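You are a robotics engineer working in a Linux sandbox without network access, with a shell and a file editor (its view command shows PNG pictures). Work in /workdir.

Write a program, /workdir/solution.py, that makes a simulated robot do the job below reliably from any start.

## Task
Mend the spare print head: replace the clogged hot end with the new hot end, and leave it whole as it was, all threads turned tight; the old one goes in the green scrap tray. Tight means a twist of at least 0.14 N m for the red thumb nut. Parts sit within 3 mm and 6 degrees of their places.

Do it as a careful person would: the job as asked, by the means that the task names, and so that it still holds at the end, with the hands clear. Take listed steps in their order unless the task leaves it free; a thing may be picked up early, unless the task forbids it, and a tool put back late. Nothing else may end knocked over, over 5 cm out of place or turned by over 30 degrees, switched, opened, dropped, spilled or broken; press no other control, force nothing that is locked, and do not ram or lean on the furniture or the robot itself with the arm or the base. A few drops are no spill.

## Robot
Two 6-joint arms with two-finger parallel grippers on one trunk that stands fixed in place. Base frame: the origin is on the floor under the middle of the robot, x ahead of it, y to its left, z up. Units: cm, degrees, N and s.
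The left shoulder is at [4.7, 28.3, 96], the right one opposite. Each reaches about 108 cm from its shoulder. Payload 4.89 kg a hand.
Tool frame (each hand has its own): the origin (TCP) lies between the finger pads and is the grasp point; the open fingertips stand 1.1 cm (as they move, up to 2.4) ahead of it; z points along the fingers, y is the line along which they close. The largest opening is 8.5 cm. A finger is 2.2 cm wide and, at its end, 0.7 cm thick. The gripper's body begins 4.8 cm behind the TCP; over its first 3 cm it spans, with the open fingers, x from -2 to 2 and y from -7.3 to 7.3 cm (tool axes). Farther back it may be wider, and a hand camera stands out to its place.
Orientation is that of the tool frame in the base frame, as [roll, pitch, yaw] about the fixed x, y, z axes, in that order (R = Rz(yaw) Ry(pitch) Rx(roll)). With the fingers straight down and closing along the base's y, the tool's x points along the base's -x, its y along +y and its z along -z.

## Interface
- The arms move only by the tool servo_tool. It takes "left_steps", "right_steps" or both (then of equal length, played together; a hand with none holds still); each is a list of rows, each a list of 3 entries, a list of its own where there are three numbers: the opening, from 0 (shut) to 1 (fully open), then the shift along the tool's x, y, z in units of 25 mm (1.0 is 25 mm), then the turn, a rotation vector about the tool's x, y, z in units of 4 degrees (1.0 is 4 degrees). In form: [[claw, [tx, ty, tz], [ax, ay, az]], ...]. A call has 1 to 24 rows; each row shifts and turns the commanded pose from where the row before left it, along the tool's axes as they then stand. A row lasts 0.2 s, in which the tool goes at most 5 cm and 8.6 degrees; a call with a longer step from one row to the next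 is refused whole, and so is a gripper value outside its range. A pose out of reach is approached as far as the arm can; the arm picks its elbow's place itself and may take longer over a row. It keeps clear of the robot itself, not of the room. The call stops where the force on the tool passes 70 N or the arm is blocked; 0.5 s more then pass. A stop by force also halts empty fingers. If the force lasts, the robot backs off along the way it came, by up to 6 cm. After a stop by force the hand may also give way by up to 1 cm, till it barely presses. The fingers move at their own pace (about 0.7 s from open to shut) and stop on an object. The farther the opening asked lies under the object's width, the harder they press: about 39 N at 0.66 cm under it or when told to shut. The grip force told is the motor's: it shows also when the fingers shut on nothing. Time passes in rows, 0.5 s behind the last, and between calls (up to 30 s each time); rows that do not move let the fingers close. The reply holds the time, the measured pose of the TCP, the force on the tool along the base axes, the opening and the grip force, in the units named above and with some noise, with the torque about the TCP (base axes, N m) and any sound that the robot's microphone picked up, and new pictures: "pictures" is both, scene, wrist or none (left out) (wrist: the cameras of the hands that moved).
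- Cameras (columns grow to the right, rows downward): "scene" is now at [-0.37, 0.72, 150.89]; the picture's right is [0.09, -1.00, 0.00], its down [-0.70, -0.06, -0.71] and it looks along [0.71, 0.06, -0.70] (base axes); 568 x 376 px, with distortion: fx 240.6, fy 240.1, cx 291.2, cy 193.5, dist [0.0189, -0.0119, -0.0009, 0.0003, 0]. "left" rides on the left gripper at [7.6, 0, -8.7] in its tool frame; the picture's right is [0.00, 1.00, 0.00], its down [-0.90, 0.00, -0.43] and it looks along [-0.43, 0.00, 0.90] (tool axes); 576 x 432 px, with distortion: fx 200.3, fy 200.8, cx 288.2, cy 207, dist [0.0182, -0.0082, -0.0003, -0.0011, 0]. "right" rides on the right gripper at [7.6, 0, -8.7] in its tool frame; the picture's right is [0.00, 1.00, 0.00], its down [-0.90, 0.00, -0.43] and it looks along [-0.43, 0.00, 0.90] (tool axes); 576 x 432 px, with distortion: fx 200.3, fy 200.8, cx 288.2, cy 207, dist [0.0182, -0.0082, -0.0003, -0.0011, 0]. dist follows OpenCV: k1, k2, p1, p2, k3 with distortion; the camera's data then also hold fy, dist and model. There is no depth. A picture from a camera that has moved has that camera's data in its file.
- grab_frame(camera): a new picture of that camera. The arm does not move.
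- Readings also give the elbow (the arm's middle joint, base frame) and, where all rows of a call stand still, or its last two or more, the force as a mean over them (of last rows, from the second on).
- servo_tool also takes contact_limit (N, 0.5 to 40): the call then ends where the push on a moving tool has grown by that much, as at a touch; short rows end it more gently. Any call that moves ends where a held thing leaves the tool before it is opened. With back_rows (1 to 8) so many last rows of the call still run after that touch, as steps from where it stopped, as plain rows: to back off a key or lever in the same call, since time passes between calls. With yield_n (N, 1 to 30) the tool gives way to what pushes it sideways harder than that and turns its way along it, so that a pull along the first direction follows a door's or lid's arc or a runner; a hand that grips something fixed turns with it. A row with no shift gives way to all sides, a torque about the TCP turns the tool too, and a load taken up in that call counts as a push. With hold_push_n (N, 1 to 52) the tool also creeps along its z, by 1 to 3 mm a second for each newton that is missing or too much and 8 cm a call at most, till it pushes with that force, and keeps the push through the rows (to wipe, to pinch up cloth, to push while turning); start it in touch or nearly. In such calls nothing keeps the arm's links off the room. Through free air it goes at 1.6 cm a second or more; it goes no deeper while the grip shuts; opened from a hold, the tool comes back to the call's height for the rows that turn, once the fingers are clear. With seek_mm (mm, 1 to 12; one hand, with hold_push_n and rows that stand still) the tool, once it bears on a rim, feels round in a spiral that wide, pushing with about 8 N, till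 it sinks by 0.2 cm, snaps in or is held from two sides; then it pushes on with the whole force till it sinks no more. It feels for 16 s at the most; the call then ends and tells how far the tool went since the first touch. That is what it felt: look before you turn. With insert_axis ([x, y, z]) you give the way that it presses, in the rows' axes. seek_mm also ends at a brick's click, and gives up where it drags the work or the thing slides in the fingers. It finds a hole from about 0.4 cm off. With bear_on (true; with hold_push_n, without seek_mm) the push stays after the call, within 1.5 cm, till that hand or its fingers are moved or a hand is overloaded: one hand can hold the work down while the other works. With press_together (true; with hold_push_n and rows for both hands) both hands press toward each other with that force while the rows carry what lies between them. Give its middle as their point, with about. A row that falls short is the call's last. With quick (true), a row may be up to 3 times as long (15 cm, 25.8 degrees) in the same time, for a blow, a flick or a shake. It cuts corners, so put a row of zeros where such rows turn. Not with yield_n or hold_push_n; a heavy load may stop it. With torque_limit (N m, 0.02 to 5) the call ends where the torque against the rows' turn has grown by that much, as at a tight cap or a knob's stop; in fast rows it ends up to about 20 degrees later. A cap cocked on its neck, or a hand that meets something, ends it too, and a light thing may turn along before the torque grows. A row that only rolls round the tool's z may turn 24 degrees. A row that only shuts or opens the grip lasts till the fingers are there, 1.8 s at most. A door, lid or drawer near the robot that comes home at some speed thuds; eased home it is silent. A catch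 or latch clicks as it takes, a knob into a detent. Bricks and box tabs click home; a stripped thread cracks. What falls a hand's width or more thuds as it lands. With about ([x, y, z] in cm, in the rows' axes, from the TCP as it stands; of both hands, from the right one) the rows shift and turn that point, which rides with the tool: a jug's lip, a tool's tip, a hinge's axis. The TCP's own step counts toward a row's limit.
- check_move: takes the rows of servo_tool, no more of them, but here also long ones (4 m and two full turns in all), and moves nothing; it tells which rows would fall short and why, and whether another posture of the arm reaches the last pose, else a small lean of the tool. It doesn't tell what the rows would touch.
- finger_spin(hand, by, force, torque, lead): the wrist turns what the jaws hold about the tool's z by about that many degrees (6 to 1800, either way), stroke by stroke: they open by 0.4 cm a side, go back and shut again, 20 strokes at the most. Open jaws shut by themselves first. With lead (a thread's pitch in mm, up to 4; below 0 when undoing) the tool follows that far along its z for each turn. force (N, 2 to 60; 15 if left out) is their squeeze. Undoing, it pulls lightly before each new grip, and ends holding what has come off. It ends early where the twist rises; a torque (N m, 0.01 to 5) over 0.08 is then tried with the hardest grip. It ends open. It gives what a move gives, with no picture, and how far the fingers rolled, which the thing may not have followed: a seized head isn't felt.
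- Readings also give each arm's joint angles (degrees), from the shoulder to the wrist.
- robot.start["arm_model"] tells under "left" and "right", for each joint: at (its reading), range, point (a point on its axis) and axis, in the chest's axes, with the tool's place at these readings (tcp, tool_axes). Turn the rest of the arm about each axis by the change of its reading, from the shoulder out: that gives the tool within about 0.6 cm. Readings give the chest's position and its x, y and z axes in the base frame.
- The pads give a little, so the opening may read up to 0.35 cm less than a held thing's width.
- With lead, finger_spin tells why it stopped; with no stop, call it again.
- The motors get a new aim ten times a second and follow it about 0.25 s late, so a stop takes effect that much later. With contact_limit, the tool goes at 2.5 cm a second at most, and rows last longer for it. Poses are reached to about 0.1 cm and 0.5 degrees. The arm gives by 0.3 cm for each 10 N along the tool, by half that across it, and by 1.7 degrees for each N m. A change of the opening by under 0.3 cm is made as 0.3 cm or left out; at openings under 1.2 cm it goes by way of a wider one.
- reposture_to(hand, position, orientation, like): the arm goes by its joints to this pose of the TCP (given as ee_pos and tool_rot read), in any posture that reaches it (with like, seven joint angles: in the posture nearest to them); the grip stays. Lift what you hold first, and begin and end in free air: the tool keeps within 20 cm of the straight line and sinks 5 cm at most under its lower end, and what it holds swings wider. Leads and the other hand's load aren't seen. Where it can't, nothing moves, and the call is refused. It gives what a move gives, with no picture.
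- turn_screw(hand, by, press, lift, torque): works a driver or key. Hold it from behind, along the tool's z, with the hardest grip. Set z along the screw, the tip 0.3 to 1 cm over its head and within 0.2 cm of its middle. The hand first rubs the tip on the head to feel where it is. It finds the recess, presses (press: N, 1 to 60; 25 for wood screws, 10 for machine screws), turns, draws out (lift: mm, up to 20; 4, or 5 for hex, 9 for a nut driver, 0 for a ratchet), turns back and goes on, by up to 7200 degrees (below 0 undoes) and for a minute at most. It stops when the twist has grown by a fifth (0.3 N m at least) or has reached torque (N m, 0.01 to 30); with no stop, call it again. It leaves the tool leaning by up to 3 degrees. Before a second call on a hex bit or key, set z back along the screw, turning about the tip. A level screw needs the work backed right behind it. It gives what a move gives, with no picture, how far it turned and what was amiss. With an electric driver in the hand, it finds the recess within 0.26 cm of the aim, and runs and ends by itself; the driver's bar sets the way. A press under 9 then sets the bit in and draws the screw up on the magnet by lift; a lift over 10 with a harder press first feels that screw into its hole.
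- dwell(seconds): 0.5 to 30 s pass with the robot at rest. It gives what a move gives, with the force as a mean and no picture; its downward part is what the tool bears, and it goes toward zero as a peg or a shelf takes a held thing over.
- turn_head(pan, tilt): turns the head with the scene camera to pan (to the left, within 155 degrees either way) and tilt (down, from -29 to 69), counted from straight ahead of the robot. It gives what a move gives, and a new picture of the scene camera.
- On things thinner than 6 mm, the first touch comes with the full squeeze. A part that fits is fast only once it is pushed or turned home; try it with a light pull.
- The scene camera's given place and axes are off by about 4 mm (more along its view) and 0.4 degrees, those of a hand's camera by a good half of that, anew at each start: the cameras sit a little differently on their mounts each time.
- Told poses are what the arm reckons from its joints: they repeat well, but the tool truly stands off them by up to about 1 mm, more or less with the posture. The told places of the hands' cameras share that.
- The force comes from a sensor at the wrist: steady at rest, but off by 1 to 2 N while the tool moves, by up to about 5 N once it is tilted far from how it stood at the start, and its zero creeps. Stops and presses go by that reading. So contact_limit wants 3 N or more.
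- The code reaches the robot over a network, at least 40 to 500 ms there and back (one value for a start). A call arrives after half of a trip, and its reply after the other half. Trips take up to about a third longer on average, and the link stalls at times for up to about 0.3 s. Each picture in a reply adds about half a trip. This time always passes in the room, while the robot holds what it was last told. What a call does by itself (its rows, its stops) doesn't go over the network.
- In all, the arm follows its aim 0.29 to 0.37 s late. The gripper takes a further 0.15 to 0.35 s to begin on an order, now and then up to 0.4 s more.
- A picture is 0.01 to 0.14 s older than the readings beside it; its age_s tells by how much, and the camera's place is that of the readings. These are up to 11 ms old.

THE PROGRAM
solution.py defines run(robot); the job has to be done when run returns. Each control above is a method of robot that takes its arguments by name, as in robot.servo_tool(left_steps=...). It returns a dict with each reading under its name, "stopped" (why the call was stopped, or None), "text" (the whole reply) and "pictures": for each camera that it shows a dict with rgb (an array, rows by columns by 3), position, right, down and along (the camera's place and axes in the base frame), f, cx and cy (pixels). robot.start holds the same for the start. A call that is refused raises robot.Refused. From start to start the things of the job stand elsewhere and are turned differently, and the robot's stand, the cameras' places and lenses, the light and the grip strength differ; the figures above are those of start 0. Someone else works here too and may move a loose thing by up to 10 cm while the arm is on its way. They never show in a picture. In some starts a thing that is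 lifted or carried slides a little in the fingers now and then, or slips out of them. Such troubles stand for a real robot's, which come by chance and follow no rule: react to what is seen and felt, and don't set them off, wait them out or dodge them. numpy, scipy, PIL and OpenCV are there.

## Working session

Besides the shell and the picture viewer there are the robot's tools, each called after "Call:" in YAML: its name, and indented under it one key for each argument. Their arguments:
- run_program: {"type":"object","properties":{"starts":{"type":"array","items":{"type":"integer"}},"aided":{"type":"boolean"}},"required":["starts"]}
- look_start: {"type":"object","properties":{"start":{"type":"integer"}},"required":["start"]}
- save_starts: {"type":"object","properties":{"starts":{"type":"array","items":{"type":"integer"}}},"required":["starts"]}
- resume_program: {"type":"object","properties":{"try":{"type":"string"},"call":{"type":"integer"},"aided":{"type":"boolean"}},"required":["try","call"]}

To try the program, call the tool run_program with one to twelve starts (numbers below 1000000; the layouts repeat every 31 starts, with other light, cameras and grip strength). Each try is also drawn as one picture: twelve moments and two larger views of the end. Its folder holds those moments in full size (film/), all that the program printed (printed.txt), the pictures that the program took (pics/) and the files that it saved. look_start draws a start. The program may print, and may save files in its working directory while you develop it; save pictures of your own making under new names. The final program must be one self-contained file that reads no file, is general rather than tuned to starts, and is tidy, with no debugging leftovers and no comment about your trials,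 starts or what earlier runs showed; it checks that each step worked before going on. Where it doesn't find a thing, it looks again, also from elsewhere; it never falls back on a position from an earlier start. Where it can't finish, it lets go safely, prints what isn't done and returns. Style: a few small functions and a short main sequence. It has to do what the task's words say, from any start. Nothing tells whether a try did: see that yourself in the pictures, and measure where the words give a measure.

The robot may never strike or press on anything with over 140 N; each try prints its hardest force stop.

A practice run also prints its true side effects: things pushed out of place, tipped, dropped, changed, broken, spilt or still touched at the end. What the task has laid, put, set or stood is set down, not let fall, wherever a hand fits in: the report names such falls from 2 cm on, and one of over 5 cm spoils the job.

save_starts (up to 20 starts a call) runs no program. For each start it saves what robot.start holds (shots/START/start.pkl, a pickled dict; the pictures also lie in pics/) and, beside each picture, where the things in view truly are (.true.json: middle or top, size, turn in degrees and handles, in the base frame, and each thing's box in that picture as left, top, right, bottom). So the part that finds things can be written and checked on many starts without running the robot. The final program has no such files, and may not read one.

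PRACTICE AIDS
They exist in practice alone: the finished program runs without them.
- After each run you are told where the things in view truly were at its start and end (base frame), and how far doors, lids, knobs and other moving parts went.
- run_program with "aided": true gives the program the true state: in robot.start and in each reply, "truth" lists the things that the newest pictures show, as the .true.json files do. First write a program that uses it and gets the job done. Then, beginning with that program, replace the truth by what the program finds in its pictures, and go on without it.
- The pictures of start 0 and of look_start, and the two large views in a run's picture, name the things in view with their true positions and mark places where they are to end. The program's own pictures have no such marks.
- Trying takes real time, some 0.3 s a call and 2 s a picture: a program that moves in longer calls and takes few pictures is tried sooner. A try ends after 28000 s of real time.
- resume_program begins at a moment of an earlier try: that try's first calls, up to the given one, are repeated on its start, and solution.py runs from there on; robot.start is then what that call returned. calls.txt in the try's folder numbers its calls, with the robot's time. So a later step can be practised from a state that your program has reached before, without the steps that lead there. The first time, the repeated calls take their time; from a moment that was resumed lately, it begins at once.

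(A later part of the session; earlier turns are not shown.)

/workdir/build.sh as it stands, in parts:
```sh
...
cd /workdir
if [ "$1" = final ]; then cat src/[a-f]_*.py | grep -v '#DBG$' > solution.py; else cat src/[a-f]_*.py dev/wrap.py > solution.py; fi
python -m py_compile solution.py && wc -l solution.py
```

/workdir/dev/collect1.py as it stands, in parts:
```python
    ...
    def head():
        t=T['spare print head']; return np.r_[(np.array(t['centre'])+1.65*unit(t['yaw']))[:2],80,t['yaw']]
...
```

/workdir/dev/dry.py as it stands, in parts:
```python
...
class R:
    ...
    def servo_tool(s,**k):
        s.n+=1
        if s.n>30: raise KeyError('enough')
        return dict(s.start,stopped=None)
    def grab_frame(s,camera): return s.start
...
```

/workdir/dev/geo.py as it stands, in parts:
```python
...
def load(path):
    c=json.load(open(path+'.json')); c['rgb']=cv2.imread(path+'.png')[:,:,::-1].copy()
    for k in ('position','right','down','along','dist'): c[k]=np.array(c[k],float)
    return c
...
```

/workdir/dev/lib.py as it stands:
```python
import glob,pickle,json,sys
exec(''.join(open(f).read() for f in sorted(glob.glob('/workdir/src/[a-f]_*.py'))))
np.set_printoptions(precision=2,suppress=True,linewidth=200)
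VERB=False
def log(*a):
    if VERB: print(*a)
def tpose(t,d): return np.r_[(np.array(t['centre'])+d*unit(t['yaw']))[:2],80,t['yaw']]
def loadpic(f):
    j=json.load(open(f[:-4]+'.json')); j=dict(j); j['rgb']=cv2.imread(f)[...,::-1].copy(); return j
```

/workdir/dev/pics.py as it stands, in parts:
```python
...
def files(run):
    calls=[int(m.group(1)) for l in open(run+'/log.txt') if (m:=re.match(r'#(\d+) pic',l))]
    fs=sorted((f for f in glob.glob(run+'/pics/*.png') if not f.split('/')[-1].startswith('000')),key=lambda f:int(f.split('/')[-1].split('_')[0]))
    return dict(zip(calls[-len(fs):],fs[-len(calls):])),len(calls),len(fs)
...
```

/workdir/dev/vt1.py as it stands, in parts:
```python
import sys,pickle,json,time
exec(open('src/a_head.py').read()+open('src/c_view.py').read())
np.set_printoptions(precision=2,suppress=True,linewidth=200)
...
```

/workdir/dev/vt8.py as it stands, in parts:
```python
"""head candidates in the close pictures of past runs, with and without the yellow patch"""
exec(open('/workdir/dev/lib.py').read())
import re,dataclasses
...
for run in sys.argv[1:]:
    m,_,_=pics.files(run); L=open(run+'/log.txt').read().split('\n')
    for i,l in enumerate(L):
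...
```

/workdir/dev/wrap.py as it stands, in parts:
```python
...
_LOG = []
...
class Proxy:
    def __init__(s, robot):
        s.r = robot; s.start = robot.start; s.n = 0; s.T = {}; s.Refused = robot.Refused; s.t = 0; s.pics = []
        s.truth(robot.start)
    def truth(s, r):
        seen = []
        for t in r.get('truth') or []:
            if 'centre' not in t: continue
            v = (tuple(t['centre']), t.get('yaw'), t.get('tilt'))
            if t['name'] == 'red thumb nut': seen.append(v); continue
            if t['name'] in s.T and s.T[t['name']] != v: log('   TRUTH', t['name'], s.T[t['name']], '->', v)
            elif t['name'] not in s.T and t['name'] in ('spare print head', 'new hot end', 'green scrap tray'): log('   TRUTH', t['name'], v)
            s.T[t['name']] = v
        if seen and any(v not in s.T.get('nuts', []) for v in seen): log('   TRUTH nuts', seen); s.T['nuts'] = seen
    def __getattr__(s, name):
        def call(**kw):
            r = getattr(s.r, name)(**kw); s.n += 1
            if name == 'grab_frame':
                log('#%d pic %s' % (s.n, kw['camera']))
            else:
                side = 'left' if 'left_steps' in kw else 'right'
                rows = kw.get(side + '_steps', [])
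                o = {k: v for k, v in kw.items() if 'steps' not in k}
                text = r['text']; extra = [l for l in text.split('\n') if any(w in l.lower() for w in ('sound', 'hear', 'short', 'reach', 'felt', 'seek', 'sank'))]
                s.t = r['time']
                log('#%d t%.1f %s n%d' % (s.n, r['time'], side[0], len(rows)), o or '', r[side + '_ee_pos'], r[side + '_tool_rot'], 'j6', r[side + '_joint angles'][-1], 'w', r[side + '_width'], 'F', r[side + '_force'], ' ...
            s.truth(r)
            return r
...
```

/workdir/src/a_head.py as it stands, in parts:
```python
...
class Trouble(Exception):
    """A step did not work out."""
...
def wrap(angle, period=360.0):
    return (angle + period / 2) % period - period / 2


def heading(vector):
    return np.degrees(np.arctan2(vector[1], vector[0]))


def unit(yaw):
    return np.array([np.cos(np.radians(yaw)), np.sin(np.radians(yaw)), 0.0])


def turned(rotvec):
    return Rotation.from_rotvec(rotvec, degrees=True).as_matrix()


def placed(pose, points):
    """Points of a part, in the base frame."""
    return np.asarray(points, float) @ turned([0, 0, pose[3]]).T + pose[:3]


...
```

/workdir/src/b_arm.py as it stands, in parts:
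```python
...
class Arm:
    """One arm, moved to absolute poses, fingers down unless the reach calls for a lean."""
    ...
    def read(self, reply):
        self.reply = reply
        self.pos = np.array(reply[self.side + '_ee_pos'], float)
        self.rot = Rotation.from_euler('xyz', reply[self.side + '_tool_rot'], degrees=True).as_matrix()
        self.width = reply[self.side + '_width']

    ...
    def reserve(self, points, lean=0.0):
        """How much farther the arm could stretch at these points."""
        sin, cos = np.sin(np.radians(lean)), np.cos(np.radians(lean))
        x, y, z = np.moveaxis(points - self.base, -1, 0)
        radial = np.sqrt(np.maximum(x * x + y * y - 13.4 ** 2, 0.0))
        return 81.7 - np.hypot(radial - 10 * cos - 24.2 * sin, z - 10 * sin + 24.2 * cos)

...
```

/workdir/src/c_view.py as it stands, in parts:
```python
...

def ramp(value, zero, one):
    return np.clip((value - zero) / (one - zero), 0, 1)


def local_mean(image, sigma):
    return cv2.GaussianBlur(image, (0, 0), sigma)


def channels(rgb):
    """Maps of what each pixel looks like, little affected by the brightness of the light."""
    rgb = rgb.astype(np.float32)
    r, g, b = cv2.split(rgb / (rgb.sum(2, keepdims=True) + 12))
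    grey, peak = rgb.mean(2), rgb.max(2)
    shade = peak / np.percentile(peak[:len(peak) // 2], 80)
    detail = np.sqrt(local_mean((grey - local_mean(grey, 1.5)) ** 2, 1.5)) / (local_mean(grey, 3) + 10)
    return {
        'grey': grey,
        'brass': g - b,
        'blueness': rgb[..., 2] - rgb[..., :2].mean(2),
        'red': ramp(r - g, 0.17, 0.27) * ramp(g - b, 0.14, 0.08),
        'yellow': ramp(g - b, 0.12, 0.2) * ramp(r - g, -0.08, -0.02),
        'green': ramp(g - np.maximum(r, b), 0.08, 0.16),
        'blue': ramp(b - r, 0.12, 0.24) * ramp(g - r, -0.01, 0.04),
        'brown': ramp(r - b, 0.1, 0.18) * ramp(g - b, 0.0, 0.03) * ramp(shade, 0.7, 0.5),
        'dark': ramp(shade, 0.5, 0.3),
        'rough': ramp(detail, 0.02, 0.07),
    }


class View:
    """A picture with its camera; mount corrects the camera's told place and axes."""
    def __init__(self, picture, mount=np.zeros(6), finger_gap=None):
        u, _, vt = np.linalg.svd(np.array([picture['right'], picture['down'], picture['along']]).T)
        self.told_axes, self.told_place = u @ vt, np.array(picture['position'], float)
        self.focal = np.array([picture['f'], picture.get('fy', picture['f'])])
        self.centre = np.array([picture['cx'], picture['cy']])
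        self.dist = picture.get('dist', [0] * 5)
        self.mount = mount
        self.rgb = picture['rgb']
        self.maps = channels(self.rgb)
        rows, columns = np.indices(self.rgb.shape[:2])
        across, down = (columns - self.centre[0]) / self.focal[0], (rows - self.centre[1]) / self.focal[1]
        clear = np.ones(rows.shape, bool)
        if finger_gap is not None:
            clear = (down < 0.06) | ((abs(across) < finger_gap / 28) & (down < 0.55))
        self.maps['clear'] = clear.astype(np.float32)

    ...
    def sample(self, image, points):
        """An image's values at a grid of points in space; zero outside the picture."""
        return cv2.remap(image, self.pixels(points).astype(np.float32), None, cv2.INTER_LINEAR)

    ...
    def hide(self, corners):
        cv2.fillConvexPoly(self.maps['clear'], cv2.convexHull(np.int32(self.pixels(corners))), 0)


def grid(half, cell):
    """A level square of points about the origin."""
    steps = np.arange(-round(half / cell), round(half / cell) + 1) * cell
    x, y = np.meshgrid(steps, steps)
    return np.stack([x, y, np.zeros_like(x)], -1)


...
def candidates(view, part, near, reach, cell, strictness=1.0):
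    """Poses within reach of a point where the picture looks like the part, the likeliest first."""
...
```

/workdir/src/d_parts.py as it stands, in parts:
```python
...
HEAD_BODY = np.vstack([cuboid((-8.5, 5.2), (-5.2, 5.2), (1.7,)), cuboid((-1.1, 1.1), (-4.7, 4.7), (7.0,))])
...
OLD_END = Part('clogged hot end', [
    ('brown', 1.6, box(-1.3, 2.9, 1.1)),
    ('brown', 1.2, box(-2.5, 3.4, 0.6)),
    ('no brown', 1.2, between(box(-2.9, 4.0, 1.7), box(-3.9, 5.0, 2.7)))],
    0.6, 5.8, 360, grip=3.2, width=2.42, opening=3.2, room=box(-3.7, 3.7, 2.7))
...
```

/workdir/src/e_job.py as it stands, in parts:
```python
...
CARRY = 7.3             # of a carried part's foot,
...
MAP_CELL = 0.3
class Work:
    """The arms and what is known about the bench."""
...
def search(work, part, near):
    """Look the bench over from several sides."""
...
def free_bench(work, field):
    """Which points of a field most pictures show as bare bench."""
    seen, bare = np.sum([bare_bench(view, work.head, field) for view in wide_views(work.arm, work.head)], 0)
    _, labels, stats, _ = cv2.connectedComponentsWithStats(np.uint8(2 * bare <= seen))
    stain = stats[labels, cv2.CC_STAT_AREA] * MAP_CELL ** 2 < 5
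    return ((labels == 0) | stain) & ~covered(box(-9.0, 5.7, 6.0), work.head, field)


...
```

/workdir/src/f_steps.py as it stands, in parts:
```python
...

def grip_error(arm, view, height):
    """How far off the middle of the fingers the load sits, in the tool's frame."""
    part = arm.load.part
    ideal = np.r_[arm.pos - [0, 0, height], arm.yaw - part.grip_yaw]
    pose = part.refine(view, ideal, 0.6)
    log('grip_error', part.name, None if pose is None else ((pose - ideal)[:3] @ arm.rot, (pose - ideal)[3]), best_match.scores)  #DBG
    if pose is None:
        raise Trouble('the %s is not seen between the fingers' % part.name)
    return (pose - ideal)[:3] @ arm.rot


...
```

View /tmp/m.png

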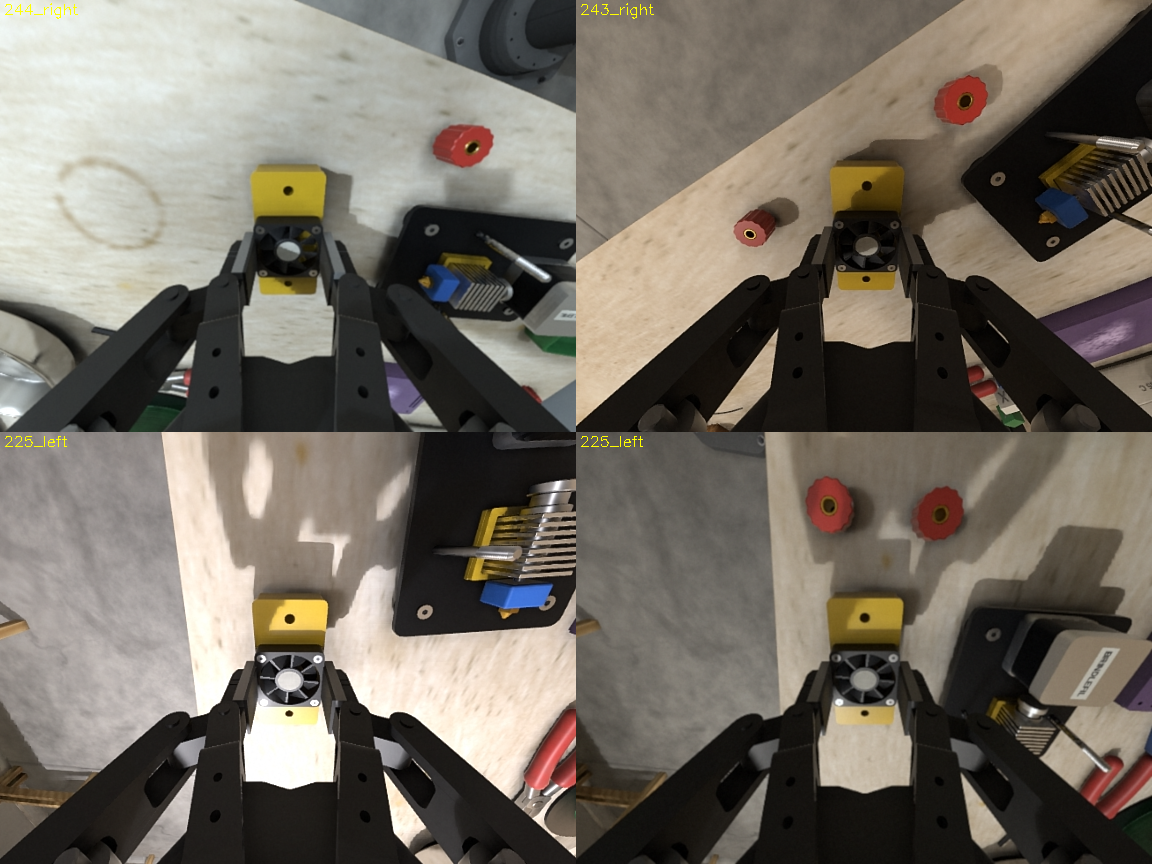

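```bash
cd /workdir && cat > dev/vt9.py <<'E'
exec(open('/workdir/dev/lib.py').read())
import re
sys.path.insert(0,'dev'); import pics
for s in sys.argv[1:]:
    r='runs/024_start'+s; m,_,_=pics.files(r); L=open(r+'/log.txt').read().split('\n')
    last=None; offs=[]
    for i,l in enumerate(L):
        g=re.match(r'#\d+ t[\d.]+ \w n\d+ .*?(\[[^\]]*\]) (\[[^\]]*\]) j6',l)
        if g: last=(np.array(eval(g.group(1))),Rotation.from_euler('xyz',eval(g.group(2)),degrees=True).as_matrix())
        g=re.match(r'#(\d+) pic',l)
        if g and any(x.startswith('grip_error') for x in L[i+1:i+4]):
            j=json.load(open(m[int(g.group(1))][:-4]+'.json'))
            ge=next(x for x in L[i+1:i+4] if x.startswith('grip_error'))
            A=np.array([j['right'],j['down'],j['along']]).T
            tcp_in_cam=(last[0]-j['position'])@A
            print(s,g.group(1),'tcp in cam',tcp_in_cam,'age',j.get('age_s'),re.sub(r'np.float64|array|\s+',' ',ge)[10:50])
E
python dev/vt9.py 35 47 | head -24; tail -3 runs/024_start35/calls.txt; grep -m3 grab runs/024_start35/calls.txt
```

```text
35 172 tcp in cam [ 0.    2.95 11.17] age 0.02  new hot end ( ([ 0.04, 0.02, -0. ]),  (
35 175 tcp in cam [ 0.11  3.04 11.15] age 0.051  new hot end ( ([ 0.15, -0.05, -0. ]),  
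35 187 tcp in cam [-0.11  3.05 11.21] age 0.034  fan shroud ( ([ 0.02, 0.15, -0. ]),  (0
35 211 tcp in cam [-0.06  3.13 11.26] age 0.045  fan shroud ( ([-0.01, 0.11, -0. ]),  (0
35 214 tcp in cam [-0.05  2.98 11.14] age 0.025  fan shroud None [0.38, 0.99, 0.97, 0.71
35 235 tcp in cam [-0.07  3.14 11.21] age 0.047  fan shroud ( ([0.05, 0.13, 0. ]),  (0.1
35 238 tcp in cam [ 0.07  3.12 11.23] age 0.026  fan shroud ( ([ 0.01, -0.03, -0. ]),  (
35 251 tcp in cam [-0.11  3.12 11.23] age 0.052  thumb nut ( ([0.04, 0.13, 0. ]),  (0.0)
35 254 tcp in cam [ 0.05  3.18 11.17] age 0.043  thumb nut ( ([ 0.14, 0. , -0. ]),  (0.0
35 309 tcp in cam [-0.09  3.12 11.21] age 0.043  thumb nut ( ([0.01, 0.12, 0. ]),  (0.0)
35 312 tcp in cam [ 0.03  3.14 11.21] age 0.048  thumb nut ( ([ 0.02, 0.01, -0. ]),  (0.
47 174 tcp in cam [-0.07  3.05 11.14] age 0.047  new hot end ( ([ 0.04, 0.07, -0. ]),  (
47 177 tcp in cam [ 0.04  3.09 11.18] age 0.028  new hot end ( ([ 0.12, -0.03, -0. ]),  
47 189 tcp in cam [-0.1   3.01 11.17] age 0.041  fan shroud ( ([-0. , 0.06, -0. ]),  (-0
47 192 tcp in cam [ 0.03  3.02 11.13] age 0.055  fan shroud None [0.46, 0.97, 0.98, 0.67
47 211 tcp in cam [-0.06  2.97 11.13] age 0.047  fan shroud ( ([-0.09, 0.02, -0. ]),  (0
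47 214 tcp in cam [-0.06  3.12 11.17] age 0.027  fan shroud ( ([0.08, 0.04, 0. ]),  (0.0
47 237 tcp in cam [-0.03  2.97 11.14] age 0.053  thumb nut ( ([ 0.02, -0.03, -0. ]),  (0
47 240 tcp in cam [ 0.07  3.01 11.13] age 0.024  thumb nut ( ([ 0.04, -0.1 , -0. ]),  (0
47 295 tcp in cam [ 0.02  3.02 11.14] age 0.032  thumb nut ( ([-0.01, -0.04, -0. ]),  (0
47 298 tcp in cam [ 0.04  3.04 11.06] age 0.036  thumb nut ( ([ 0.03, -0.08, -0. ]),  (0
359 751.3 s servo_tool
360 752.6 s servo_tool
361 756.6 s servo_tool
4 9.1 s grab_frame
6 10.7 s grab_frame
8 12.3 s grab_frame
```

```bash
cd /workdir && cat > dev/tr.sh <<'E'
#!/bin/bash
# tr.sh RUN k before after : log round the k-th TROUBLE
n=$(grep -n 'TROUBLE' /workdir/runs/$1/log.txt | sed -n "$2p" | cut -d: -f1); sed -n "$((n-$3)),$((n+$4))p" /workdir/runs/$1/log.txt | grep -v "^${X:-cand}" | sed "s/np.float64//g; s/array//g; s/  */ /g; s/{'contact_limit': /cl/; s/stopped in row/STOP/; s/ (\(right\|left\) hand)//" | cut -c1-${W:-170}
E
chmod +x dev/tr.sh; dev/tr.sh 024_start47 2 12 4; echo; dev/tr.sh 024_start52 1 12 3; echo; dev/tr.sh 024_start35 1 5 0; echo; dev/tr.sh 024_start41 2 8 14; echo;  X=zzz W=200 dev/tr.sh 024_start37 1 0 0; grep -n -A12 'set_down' runs/024_start37/log.txt | grep -B3 -A8 -m1 'cand clogged' | cut -c1-200
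```

```text
#220 t442.7 l n13 [75.28, 4.06, 91.45] [179.9, -0.1, -34.9] j6 164.0 w 8.48 F [0.7, -1.0, -0.4] Mz 0.0 
#221 pic left
inspect print head [ 77.75 2.37 79.94 325.13] [0.98, 0.97, 0.98, 0.98]
#222 t446.1 l n11 [74.63, 18.0, 91.43] [-180.0, 0.3, -179.5] j6 9.1 w 8.48 F [0.1, -0.8, -0.3] Mz -0.01 
#223 pic left
inspect thumb nut [ 71.65 17.93 79.94 -270. ] [0.98, 0.98, 0.79, 0.42]
#224 t447.8 l n1 [71.68, 17.92, 90.57] [179.7, -0.1, 179.9] j6 9.1 w 3.6 F [0.9, -1.0, 0.3] Mz -0.01 
#225 t452.7 l n21 cl3.5} [71.66, 17.9, 83.19] [179.7, -0.1, 179.9] j6 9.1 w 3.6 F [0.9, -0.2, -0.7] Mz 0.0 
 TRUTH nuts [((59.6, 0.0, 81.1), 41.0, 0), ((63.4, 22.1, 81.1), -6.0, 0)]
#226 t454.2 l n1 [71.65, 17.9, 83.19] [179.7, -0.1, 179.9] j6 9.1 w 0.0 F [0.9, -0.4, -0.8] Mz 0.0 
TROUBLE the fingers did not shut on the thumb nut
STEP screw_on thumb nut
#227 t455.7 l n4 [71.65, 17.98, 90.55] [-179.8, 0.0, 179.9] j6 8.9 w 0.0 F [0.5, -0.9, -0.6] Mz -0.05 
#228 t458.7 l n12 [75.31, 4.08, 91.41] [179.9, 0.2, -34.7] j6 164.2 w 8.51 F [0.7, -0.7, -0.3] Mz -0.04 
#229 pic left

#212 t438.7 r n5 [79.86, -18.8, 91.42] [-180.0, 0.2, -14.8] j6 -157.7 w 8.48 F [-0.3, -0.2, -0.2] Mz 0.01 
#213 pic right
inspect print head [ 82.76 -19.51 79.97 -14.97] [0.97, 0.96, 0.97, 0.97]
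#214 t442.3 r n10 [88.4, -5.76, 91.48] [-177.5, 1.9, -113.4] j6 -51.4 w 8.48 F [-0.1, 0.2, 0.1] Mz 0.01 
#215 pic right
inspect thumb nut [ 87.76 -8.48 79.97 -205. ] [0.97, 0.97, 0.81, 0.41]
#216 t444.3 r n1 [87.76, -8.5, 90.63] [180.0, 0.1, -114.8] j6 -51.6 w 3.64 F [-0.3, 0.5, 0.0] Mz 0.0 
#217 t449.2 r n21 cl3.5} [87.77, -8.53, 83.28] [180.0, 0.0, -114.8] j6 -51.6 w 3.64 F [-0.5, 0.1, 0.2] Mz 0.01 
 TRUTH nuts [((83.0, -29.5, 81.1), 66.0, 0), ((80.6, -7.2, 81.1), 65.0, 0)]
#218 t450.9 r n1 [87.78, -8.53, 83.28] [180.0, 0.1, -114.8] j6 -51.6 w 0.0 F [-0.2, 0.1, 0.5] Mz 0.01 
TROUBLE the fingers did not shut on the thumb nut
STEP screw_on thumb nut
#219 t452.5 r n4 [87.77, -8.52, 90.48] [180.0, 0.0, -114.8] j6 -51.6 w 0.0 F [-0.2, 0.3, -0.1] Mz -0.01 
#220 t455.0 r n9 [79.82, -18.72, 91.54] [-179.7, -0.1, -15.0] j6 -157.6 w 8.48 F [0.0, 0.2, 0.0] Mz 0.0 

 TRUTH fan shroud ((81.4, -3.6, 82.0), 138.0, 0) -> ((81.4, -3.6, 89.3), 138.0, 0)
#189 t395.4 l n12 [82.62, 11.34, 92.61] [-179.9, -0.4, 115.6] j6 -51.9 w 3.99 F [-0.1, -0.7, -1.2] Mz -0.01 
 TRUTH fan shroud ((81.4, -3.6, 89.3), 138.0, 0) -> ((82.6, 11.4, 89.4), 26.0, 0)
#190 pic left
follow None
TROUBLE the print head is not where it was

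#204 t414.2 r n1 [67.9, 0.62, 90.63] [179.9, 0.0, -9.9] j6 -145.8 w 3.84 F [-0.3, 0.4, -0.2] Mz 0.01 
#205 t419.4 r n22 cl3.5} [67.9, 0.61, 83.08] [179.9, 0.0, -9.9] j6 -145.8 w 3.84 F [0.2, 0.2, 0.9] Mz 0.0 
#206 t420.9 r n1 [67.91, 0.61, 83.09] [179.9, 0.0, -9.9] j6 -145.8 w 2.39 F [0.3, -0.1, 0.9] Mz 0.0 
 TRUTH new hot end ((68.4, 0.3, 81.1), -5.0, 0) -> ((68.5, 0.5, 81.1), -10.0, 0)
#207 pic right
grip_error new hot end (([0.02, 0.08, 0. ]), (0.0)) [0.99, 0.99, 0.77, 0.72]
#208 t422.5 r n4 [67.88, 0.62, 90.54] [179.9, 0.0, -9.9] j6 -145.8 w 0.0 F [0.5, 0.9, -0.2] Mz -0.02 STOP 4: the held thing left the tool; the commanded pose is now the m
 TRUTH new hot end ((68.5, 0.5, 81.1), -10.0, 0) -> ((64.4, -2.3, 81.1), -76.0, 1)
TROUBLE the new hot end slipped out of the fingers
STEP put_on new hot end
#209 t424.4 r n6 [79.8, -2.23, 91.57] [179.9, -0.2, -44.4] j6 -116.4 w 8.49 F [0.1, -0.2, -0.3] Mz 0.02 
 TRUTH new hot end ((64.4, -2.3, 81.1), -76.0, 1) -> ((64.4, -2.3, 81.1), -76.0, 0)
#210 pic right
inspect print head [ 81.98 -4.3 80.03 315.67] [0.99, 0.99, 0.99, 0.99]
#211 t427.2 r n7 [64.9, 1.14, 91.52] [-179.8, -0.3, -9.9] j6 -144.4 w 8.49 F [1.1, 0.4, 0.0] Mz 0.01 
#212 pic right
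inspect new hot end [ 64.2 -1.83 80.03 285. ] [0.99, 0.99, 0.99, 0.67]
#213 t429.7 r n4 [63.53, 1.13, 91.54] [179.8, 0.1, -75.2] j6 -78.7 w 8.49 F [-0.3, 0.3, -0.1] Mz -0.02 
#214 pic right
inspect new hot end [ 64.2 -1.73 80.03 285. ] [0.99, 0.99, 0.67, 0.79]

TROUBLE the clogged hot end was not found
340-#198 t468.9 r n4  [65.15, 7.9, 90.59] [180.0, -0.5, 135.2] j6 74.8 w 3.68 F [0.6, 0.4, 0.2] Mz 0.0  
341-#199 t471.9 r n10  [62.25, 8.61, 91.54] [-179.8, 0.3, -14.1] j6 -134.2 w 8.48 F [0.2, -0.2, 0.2] Mz 0.02  
342-#200 pic right
343-cand clogged hot end [(0.61, [65.6, 7.5, 80.0, 135.0])]
344-inspect clogged hot end [ 65.56   7.51  80.02 135.  ] [0.97, 0.97, 0.97, 0.97]
345-#201 t476.2 r n11  [67.63, 5.42, 91.53] [-180.0, -0.1, 134.7] j6 72.9 w 8.48 F [0.3, -0.1, -0.1] Mz 0.0  
346-#202 pic right
347-cand clogged hot end []
348-#203 t480.1 r n9  [81.4, -11.4, 106.04] [179.9, 0.0, 104.7] j6 87.9 w 8.48 F [0.2, 0.5, 0.1] Mz 0.01  
349-#204 pic right
```

```bash
cd /workdir && cat > dev/vfree.py <<'E'
"""vfree.py RUN[:k] ... : the three wide pictures before the k-th free map and that map"""
exec(open('/workdir/dev/lib.py').read())
import re
sys.path.insert(0,'dev'); import pics
class R: 
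    start={s+k:v for s in('left','right') for k,v in (('_ee_pos',[0,0,0]),('_tool_rot',[0,0,0]),('_width',8.5))}
def cases(run):
    m,_,_=pics.files(run); L=open(run+'/log.txt').read().split('\n'); P=[]; head=None; prev=''; w=8.5
    for l in L:
        g=re.match(r'#(\d+) pic (\w+)',l)
        if g: P.append((m[int(g.group(1))],w)); side=g.group(2)
        g=re.search(r' w ([\d.]+) F',l)
        if g: w=float(g.group(1))
        if l.startswith('inspect print head ['): head=np.array([float(x) for x in l.split('[')[1].split(']')[0].split()])
        if l.startswith('place') and not prev.startswith('place'): yield P[-3:],head.copy(),side
        prev=l
def draw(P,head,side):
    views=[View(loadpic(f),finger_gap=w) for f,w in P]
    field=grid(30,MAP_CELL)+head[:3]; work=Work(R); work.head=head; work.arm=Arm(R,side)
    globals()['wide_views']=lambda *a: views
    free=free_bench(work,field)
    rgb=np.zeros(field.shape,np.float32); n=np.zeros(field.shape[:2])
    for v in views:
        c=v.sample(v.maps['clear'],field)>0.99; rgb+=v.sample(v.rgb,field)*c[...,None]; n+=c
    rgb/=np.maximum(n,1)[...,None]; out=rgb.copy(); out[~free]*=0.45; out[~free,2]+=70
    res=work.arm.reserve(field+[0,0,CARRY+3.2]); out[abs(res-1.7)<0.15]=(255,0,0)
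    res=work.arm.reserve(field+[0,0,CARRY+5.38]); out[abs(res-1.7)<0.15]=(255,255,0)
    im=np.uint8(np.clip(out,0,255)).transpose(1,0,2)[::-1,::-1]
    return views,cv2.resize(im,(402,402))
if __name__=='__main__':
    rows=[]
    for a in sys.argv[1:]:
        run,k=(a+':0').split(':')[:2]; P,head,side=list(cases('runs/'+run))[int(k)]
        views,im=draw(P,head,side)
        rows.append(np.hstack([cv2.resize(views[1].rgb,(536,402)),im]))
    cv2.imwrite('/tmp/m.png',np.vstack(rows)[...,::-1])
E
python dev/vfree.py 024_start34 024_start42 024_start41
```

```text
(no output)
```

View /tmp/m.png

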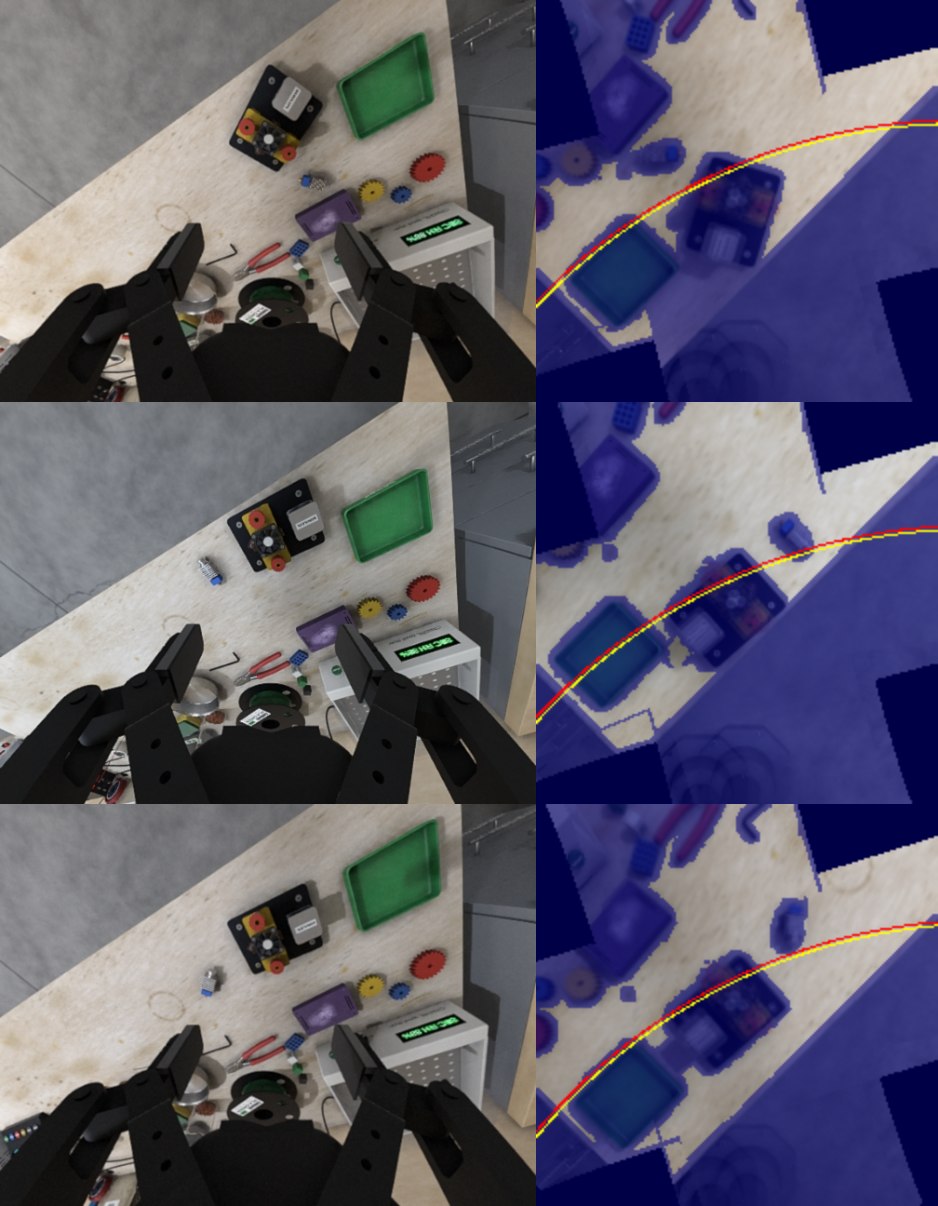

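```bash
cd /workdir && grep -h '^cand clogged' runs/024_start{32,33,35,39,41,43,47,52}/log.txt | cut -c22-30 | tr '\n' ' '; python - <<'E'
import sys,re; sys.path.insert(0,'dev'); import pics,cv2,numpy as np
T=[]
for s in (37,38,32,33,43,47):
    r='runs/024_start%d'%s; m,_,_=pics.files(r); L=open(r+'/log.txt').read().split('\n')
    i=next(i for i,l in enumerate(L) if l.startswith('cand clogged'))
    n=int(re.match(r'#(\d+) pic',L[i-1]).group(1)); im=cv2.imread(m[n])[110:230,208:368]
    T.append(cv2.resize(im,None,fx=2.2,fy=2.2,interpolation=cv2.INTER_CUBIC))
cv2.imwrite('/tmp/m.png',np.vstack([np.hstack(T[:3]),np.hstack(T[3:])]))
E
```

```text
[(0.71, [ [(0.61, [ [(0.9, [6 [(0.69, [ [(0.74, [ [(0.84, [ [(0.79, [ [(0.95, [ [(0.8, [6 [(0.74, [ [(0.7, [6 
```

View /tmp/m.png

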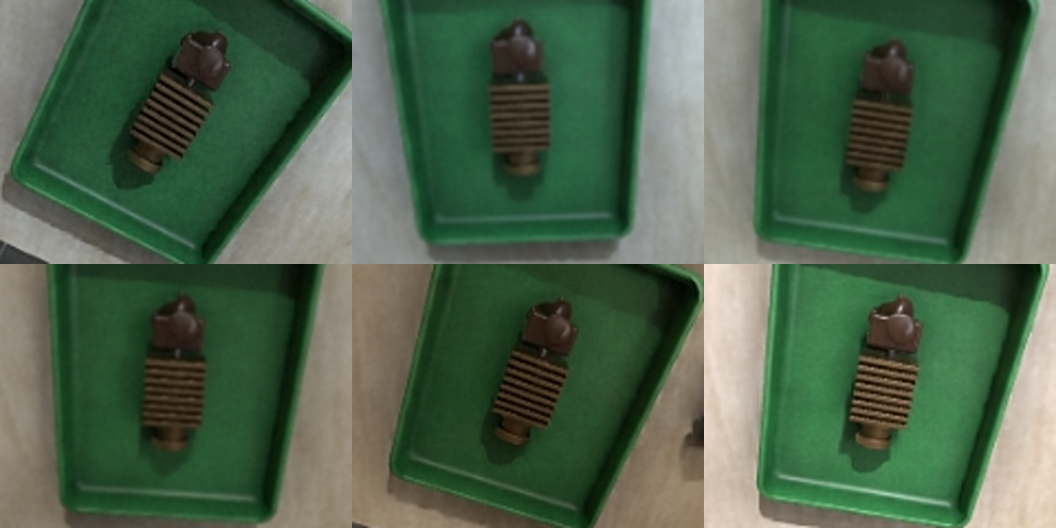

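```bash
cd /workdir && cat > dev/vt10.py <<'E'
exec(open('/workdir/dev/lib.py').read())
import re
sys.path.insert(0,'dev'); import pics
def ref(rgb):
    top=rgb[:len(rgb)//2].reshape(-1,3).astype(np.float32)
    pale=top[(top.min(1)>0.6*top.max(1))&(top.max(1)<250)&(top.max(1)>50)]
    return np.median(pale/pale.mean(1,keepdims=True),0),np.percentile(pale.max(1),80)
for r in sorted(glob.glob('runs/02[34]_start*')):
    m,_,_=pics.files(r); L=open(r+'/log.txt').read().split('\n')
    i=next((i for i,l in enumerate(L) if l.startswith('cand clogged')),None)
    if i is None: continue
    t=[l for l in L[:i] if 'TRUTH clogged' in l][-1]; c,yaw,_=eval(t.split('->')[1])
    pose=np.r_[np.array(c)[:2]-0.6*unit(yaw)[:2],80.4,yaw]
    n=int(re.match(r'#(\d+) pic',L[i-1]).group(1)); v=View(loadpic(m[n]))
    w,pk=ref(v.rgb); out=[]
    for img in (np.float32(v.rgb),np.float32(v.rgb)/w):
      for x,z in ((0,2.2),(2.3,1.8)):
        p=v.sample(np.float32(img),placed(pose,grid(0.7,0.1)+[x,0,z])).reshape(-1,3).mean(0); q=p/(p.sum()+12)
        out.append('%.2f %.2f'%(q[0]-q[2],q[1]-q[2]))
    print(r[-7:],w,' | '.join(out),'shade %.2f %.2f'%(p.max()/pk,p.max()/np.percentile(v.rgb[:216].max(2),80)),L[i][22:28])
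E
python dev/vt10.py
```

```text
_start0 [1.03 1.   0.97] 0.18 0.10 | 0.14 0.07 | 0.17 0.09 | 0.13 0.06 shade 0.23 0.23 (0.79,
start23 [1.02 1.01 0.97] 0.16 0.10 | 0.06 0.03 | 0.15 0.09 | 0.04 0.02 shade 0.34 0.34 (0.66,
_start9 [1.05 1.03 0.93] 0.17 0.10 | 0.11 0.07 | 0.14 0.08 | 0.08 0.04 shade 0.29 0.29 (0.74,
start32 [1.01 1.02 0.96] 0.17 0.10 | 0.10 0.05 | 0.15 0.09 | 0.09 0.04 shade 0.28 0.28 (0.71,
start33 [1.08 1.02 0.9 ] 0.21 0.12 | 0.15 0.07 | 0.16 0.09 | 0.10 0.05 shade 0.25 0.26 (0.9, 
start35 [1.04 1.   0.96] 0.17 0.09 | 0.07 0.03 | 0.14 0.08 | 0.05 0.02 shade 0.29 0.29 (0.69,
start37 [1.01 1.01 0.98] 0.15 0.09 | 0.08 0.06 | 0.14 0.08 | 0.07 0.05 shade 0.24 0.24 (0.61,
start38 [0.97 1.01 1.01] 0.14 0.09 | 0.06 0.05 | 0.15 0.08 | 0.07 0.05 shade 0.27 0.28 ]
start39 [1.08 1.01 0.91] 0.21 0.11 | 0.13 0.05 | 0.17 0.09 | 0.08 0.03 shade 0.27 0.28 (0.84,
start41 [1.04 1.   0.96] 0.18 0.10 | 0.12 0.05 | 0.16 0.09 | 0.10 0.04 shade 0.26 0.27 (0.79,
start43 [1.13 1.01 0.85] 0.24 0.12 | 0.19 0.09 | 0.16 0.08 | 0.10 0.05 shade 0.24 0.24 (0.95,
start47 [1.07 1.   0.93] 0.19 0.10 | 0.14 0.05 | 0.15 0.08 | 0.09 0.04 shade 0.29 0.30 (0.8, 
start52 [1.04 1.01 0.94] 0.17 0.10 | 0.11 0.06 | 0.15 0.08 | 0.08 0.04 shade 0.24 0.24 (0.74,
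```

```bash
cd /workdir && cp -r src dev/src_v024 && cat > src/b_arm.py <<'E'

# ---------------------------------------------------------------- arm
# The hand's yaw points to its camera. It tilts in two ways: a lean points the fingers away from
# the shoulder, a pitch points them toward the camera's side, which keeps the pads upright.

OPEN = 8.5
FINGERTIP = 2.42        # how far the tips stand ahead of the TCP on a narrow grip
WRIST_LIMIT = 168.0
REACH_RESERVE = 1.2
GIVE = np.array([0.03, 0.03, 0.055])    # how far the hand yields to each newton
UP = np.array([0.0, 0.0, 1.0])


class Arm:
    """One arm, moved to absolute poses."""

    def __init__(self, robot, side):
        self.robot, self.side = robot, side
        self.sign = 1 if side == 'left' else -1
        self.base = np.array([6.0, 42.0 * self.sign, 96.0])
        self.mount = np.zeros(6)
        self.load = None
        self.read(robot.start)
        self.opening = min(self.width, OPEN)
        self.aim, self.aim_rot, self.lean, self.pitch = self.pos, self.rot, 0.0, 0.0

    def read(self, reply):
        self.reply = reply
        self.pos = np.array(reply[self.side + '_ee_pos'], float)
        self.rot = Rotation.from_euler('xyz', reply[self.side + '_tool_rot'], degrees=True).as_matrix()
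        self.width = reply[self.side + '_width']

    @property
    def yaw(self):
        return heading(self.aim_rot[:, 0] + np.cross(UP, self.aim_rot[:, 1]))

    @property
    def load_pose(self):
        return np.r_[self.pos + self.rot @ self.load.offset, self.yaw - self.load.turn]

    def azimuth(self, points):
        """Direction of the arm's plane with the wrist over these points."""
        x, y, _ = np.moveaxis(points[..., :3] - self.base, -1, 0)
        return np.degrees(np.arctan2(y, x) + self.sign * np.arcsin(13.4 / np.maximum(np.hypot(x, y), 20)))

    def wrist(self, points, yaw):
        """Angle of the last joint; it grows as the tool turns clockwise."""
        return wrap(self.azimuth(points) + 180 - yaw)

    def yaw_at(self, point, wrist):
        return self.azimuth(point) + 180 - wrist

    def allowed(self, point, yaw):
        return self.yaw_at(point, np.clip(self.wrist(point, yaw), -WRIST_LIMIT, WRIST_LIMIT))

    def handier(self, point, yaw):
        return min((yaw, yaw + 180), key=lambda choice: abs(self.wrist(point, choice)))

    def rotation(self, point, yaw, lean=0.0, pitch=0.0):
        slant = pitch * unit(yaw) + (lean * unit(self.azimuth(point)) if lean else 0)
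        return turned(np.cross(slant, UP)) @ turned([0, 0, yaw]) @ np.diag([1.0, -1.0, -1.0])

    def reserve(self, points, fingers=-UP):
        """How much farther the arm could stretch with the TCP at these points."""
        wrist = points - 24.2 * fingers
        plane = np.radians(self.azimuth(wrist))
        x, y, z = np.moveaxis(wrist - self.base, -1, 0)
        lean = np.arctan2(np.cos(plane) * fingers[0] + np.sin(plane) * fingers[1], -fingers[2])
        return 81.7 - np.hypot(np.cos(plane) * x + np.sin(plane) * y - 10 * np.cos(lean), z - 10 * np.sin(lean))

    def lean_for(self, point, yaw=0.0, pitch=0.0, back=0.0, reserve=REACH_RESERVE):
        """The least lean that lets the fingers point at a point from this far back."""
        for lean in range(40):
            fingers = self.rotation(point, yaw, lean, pitch)[:, 2]
            if self.reserve(point[:3] - back * fingers, fingers) >= reserve:
                return lean
        return 40

    def row(self, shift=(0, 0, 0), turn=(0, 0, 0)):
        return [self.opening / OPEN, [float(v) / 2.5 for v in shift], [float(v) / 4 for v in turn]]

    def play(self, rows, **options):
        """Run rows and keep track of the commanded pose. True if the robot stopped early."""
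        for first in range(0, len(rows), 24):
            batch = rows[first:first + 24]
            try:
                self.read(self.robot.servo_tool(**{self.side + '_steps': batch}, **options))
            except self.robot.Refused as refusal:
                raise Trouble('a move was refused: %s' % refusal)
            for _, shift, turn in batch:
                self.aim = self.aim + self.aim_rot @ shift * 2.5
                self.aim_rot = self.aim_rot @ turned(np.multiply(turn, 4))
            self.robot.note('aim', self.aim - self.pos)  #DBG
            if self.reply['stopped'] or np.linalg.norm(self.aim - self.pos) > 0.6:
                self.aim, self.aim_rot = self.pos, self.rot
            self.check_load()
            if self.reply['stopped']:
                return True
        return False

    def check_load(self):
        item = self.load
        if item and (self.width < item.part.width - 0.5 or 'left the tool' in str(self.reply['stopped'])):
            item.place, self.load = self.load_pose, None
            raise Trouble('the %s slipped out of the fingers' % item.part.name)

    def rows_to(self, point, yaw, step):
        """Rows that go straight to the point; the wrist rolls first unless that would tip a load."""
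        roll = self.wrist(point, yaw) - self.wrist(self.aim, self.yaw)
        tips_load = self.load and self.aim_rot[2, 2] > -0.999 and abs(roll) < 160
        rolls = int(np.ceil(abs(roll) / 23.5)) if abs(roll) > 8 and not tips_load else 0
        rows = [self.row(turn=(0, 0, roll / rolls)) for _ in range(rolls)]
        rot = self.aim_rot @ turned([0, 0, roll if rolls else 0])
        turn = Rotation.from_matrix(rot.T @ self.rotation(point, yaw, self.lean, self.pitch)).as_rotvec(degrees=True)
        shift = point - self.aim
        count = max(int(np.ceil(np.linalg.norm(shift) / step)), int(np.ceil(np.linalg.norm(turn) / 8)), 1)
        for _ in range(count):
            rows.append(self.row(rot.T @ shift / count, turn / count))
            rot = rot @ turned(turn / count)
        return rows

    def move(self, rows, **options):
        """Run rows, and take what the tool then stands off its aim into account for the next move."""
        stopped = self.play(rows, **options)
        lag = Rotation.from_matrix(self.aim_rot.T @ self.rot).as_rotvec(degrees=True)
        self.aim = self.pos if np.linalg.norm(self.aim - self.pos) > 0.15 else (self.aim + self.pos) / 2
        self.aim_rot = self.aim_rot @ turned(lag / 2)
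        return stopped

    def go(self, point, yaw=None, lean=0.0, pitch=0.0, step=3.5):
        """Move through free air; without a yaw the hand keeps its orientation."""
        if yaw is not None:
            self.lean, self.pitch = lean, pitch
        if self.move(self.rows_to(point, self.yaw if yaw is None else yaw, step)):
            raise Trouble('the %s arm was stopped: %s' % (self.side, self.reply['stopped']))

    def feel(self, point, step=0.12, limit=3.5):
        """Move gently. True if something was touched on the way."""
        return self.move(self.rows_to(point, self.yaw, step), contact_limit=limit)

    def press(self, rows, force, **options):
        """Run rows while pushing down, then ease off. Tells why the robot stopped early, if it did."""
        if self.pitch:
            options['insert_axis'] = (-self.aim_rot[2]).tolist()
        self.play(rows, hold_push_n=force, **options)
        reason = self.reply['stopped']
        self.aim, self.aim_rot = self.pos - GIVE * self.reply[self.side + '_force'], self.rot
        self.go(self.pos)
        return reason

    def fingers(self, opening):
        self.opening = opening
        self.play([self.row()])
        return self.width

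    def view(self):
        self.read(self.robot.grab_frame(camera=self.side))
        return View(self.reply['pictures'][self.side], self.mount, self.width)
E
python - <<'E'
def sub(f,a,b,n=1):
    s=open(f).read(); assert s.count(a)>=1,(f,a); open(f,'w').write(s.replace(a,b,n))
f='src/c_view.py'
sub(f,'''def channels(rgb):
    """Maps of what each pixel looks like, little affected by the brightness of the light."""
    rgb = rgb.astype(np.float32)
''','''def balanced(rgb):
    """The picture without the colour cast of its camera and light: pale things get the tint of pale wood."""
    pixels = rgb[:len(rgb) // 2].reshape(-1, 3)
    pale = pixels[(pixels.min(1) > 0.6 * pixels.max(1)) & (pixels.max(1) > 50) & (pixels.max(1) < 250)]
    tints = np.vstack([pale / pale.mean(1, keepdims=True), [WOOD] * 1000])
    return np.float32(rgb * (WOOD / np.median(tints, 0)))


def channels(rgb):
    """Maps of what each pixel looks like, little affected by the light."""
    rgb = balanced(rgb)
''')
sub(f,'''
def ramp(value''','''
WOOD = np.array([1.05, 1.01, 0.94])


def ramp(value''')
sub(f,"""        'brown': ramp(r - b, 0.1, 0.18) * ramp(g - b, 0.0, 0.03) * ramp(shade, 0.7, 0.5),
""","""        'brown': ramp(r - b, 0.05, 0.11) * ramp(abs(r - g - 0.08), 0.11, 0.06) * ramp(local_mean(shade, 1.5), 0.6, 0.45),
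""")
f='dev/wrap.py'
sub(f,"""                log('#%d pic %s' % (s.n, kw['camera']))""","""                log('#%d pic %s' % (s.n, kw['camera']))
                if kw['camera'] + '_ee_pos' in r and s.last is not None: log('drift', np.array(r[kw['camera'] + '_ee_pos']) - s.last)""")
sub(f,"""                s.t = r['time']
""","""                s.t = r['time']; s.last = np.array(r[side + '_ee_pos'])
""")
sub(f,"""s.pics = []
""","""s.pics = []; s.last = None
""")
sub(f,"""    def truth(s, r):""","""    def note(s, *a):
        k = max(i for i, l in enumerate(_LOG[-12:], max(len(_LOG) - 12, 0)) if l.startswith('#'))
        _LOG[k] += ' '.join(map(str, a))
    def truth(s, r):""")
E
cat > dev/vt11.py <<'E'
"""old hot end: true scores in the tray, and the best false score in wide pictures"""
exec(open('/workdir/dev/lib.py').read())
import re,dataclasses
sys.path.insert(0,'dev'); import pics
P=dataclasses.replace(OLD_END,threshold=0.2)
out=[]
def log(*a): out.append(a[2])
for r in sorted(glob.glob('runs/02[34]_start*')):
    m,_,_=pics.files(r); L=open(r+'/log.txt').read().split('\n')
    i=next((i for i,l in enumerate(L) if l.startswith('cand clogged')),None)
    if i is None: continue
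    t=[l for l in L[:i] if 'TRUTH clogged' in l][-1]; c,yaw,_=eval(t.split('->')[1])
    pose=np.r_[np.array(c)[:2]-0.6*unit(yaw)[:2],80,yaw]
    n=int(re.match(r'#(\d+) pic',L[i-1]).group(1)); v=View(loadpic(m[n]),finger_gap=8.5)
    f=candidates(v,P,pose,12,P.radius/40); s=out[-1][0][0]
    k=max(j for j,l in enumerate(L[:i]) if l.startswith('place fan')); head=np.array([float(x) for x in [l for l in L[:k] if l.startswith('inspect print head [')][-1].split('[')[1].split(']')[0].split()])
    ns=[int(re.match(r'#(\d+) pic',l).group(1)) for l in L[:k] if re.match(r'#(\d+) pic',l)][-3:]; fs=[]
    for q in ns:
        w=View(loadpic(m[q]),finger_gap=8.5); w.hide(placed(head,HEAD_BODY)); candidates(w,P,head,30,P.radius/18); fs.append(out[-1][0] if out[-1] else (0,0))
    print(r[-7:],s,f[0]-pose,'false',max(fs))
E
python dev/vt11.py
```

```text
_start0 0.93 [0. 0. 0. 0.] false (0.44, [80.1, 16.1, 80.0, 220.0])
start23 0.88 [-0.44  0.29  0.    0.  ] false (0.5, [84.9, 13.0, 80.0, 0.0])
_start9 0.83 [0.   0.29 0.   0.  ] false (0.39, [75.9, -5.6, 80.0, 360.0])
start32 0.94 [-0.29  0.29  0.    0.  ] false (0.42, [84.4, 20.5, 80.0, -140.0])
start33 0.93 [-0.15  0.14  0.    0.  ] false (0.59, [110.6, -5.5, 80.0, 370.0])
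start35 0.86 [-0.14 -0.14  0.    0.  ] false (0.51, [82.3, 17.3, 79.9, 200.0])
start37 0.87 [0.14 0.29 0.   0.  ] false (0.49, [82.6, -3.1, 80.0, 160.0])
start38 0.9 [0.14 0.29 0.   0.  ] false (0.48, [87.7, 9.5, 79.9, 220.0])
start39 0.85 [-0.29  0.29  0.    0.  ] false (0.57, [104.4, 9.1, 80.0, 40.0])
start41 0.93 [-0.14  0.29  0.    0.  ] false (0.67, [88.1, 17.0, 80.0, 220.0])
start43 0.82 [-0.14  0.15  0.    0.  ] false (0.84, [91.0, 13.4, 79.8, -140.0])
start47 0.87 [-0.29  0.29  0.    0.  ] false (0.55, [69.7, 11.1, 79.9, 290.0])
start52 0.84 [0.   0.14 0.   0.  ] false (0.69, [82.1, -12.8, 80.0, 160.0])
```

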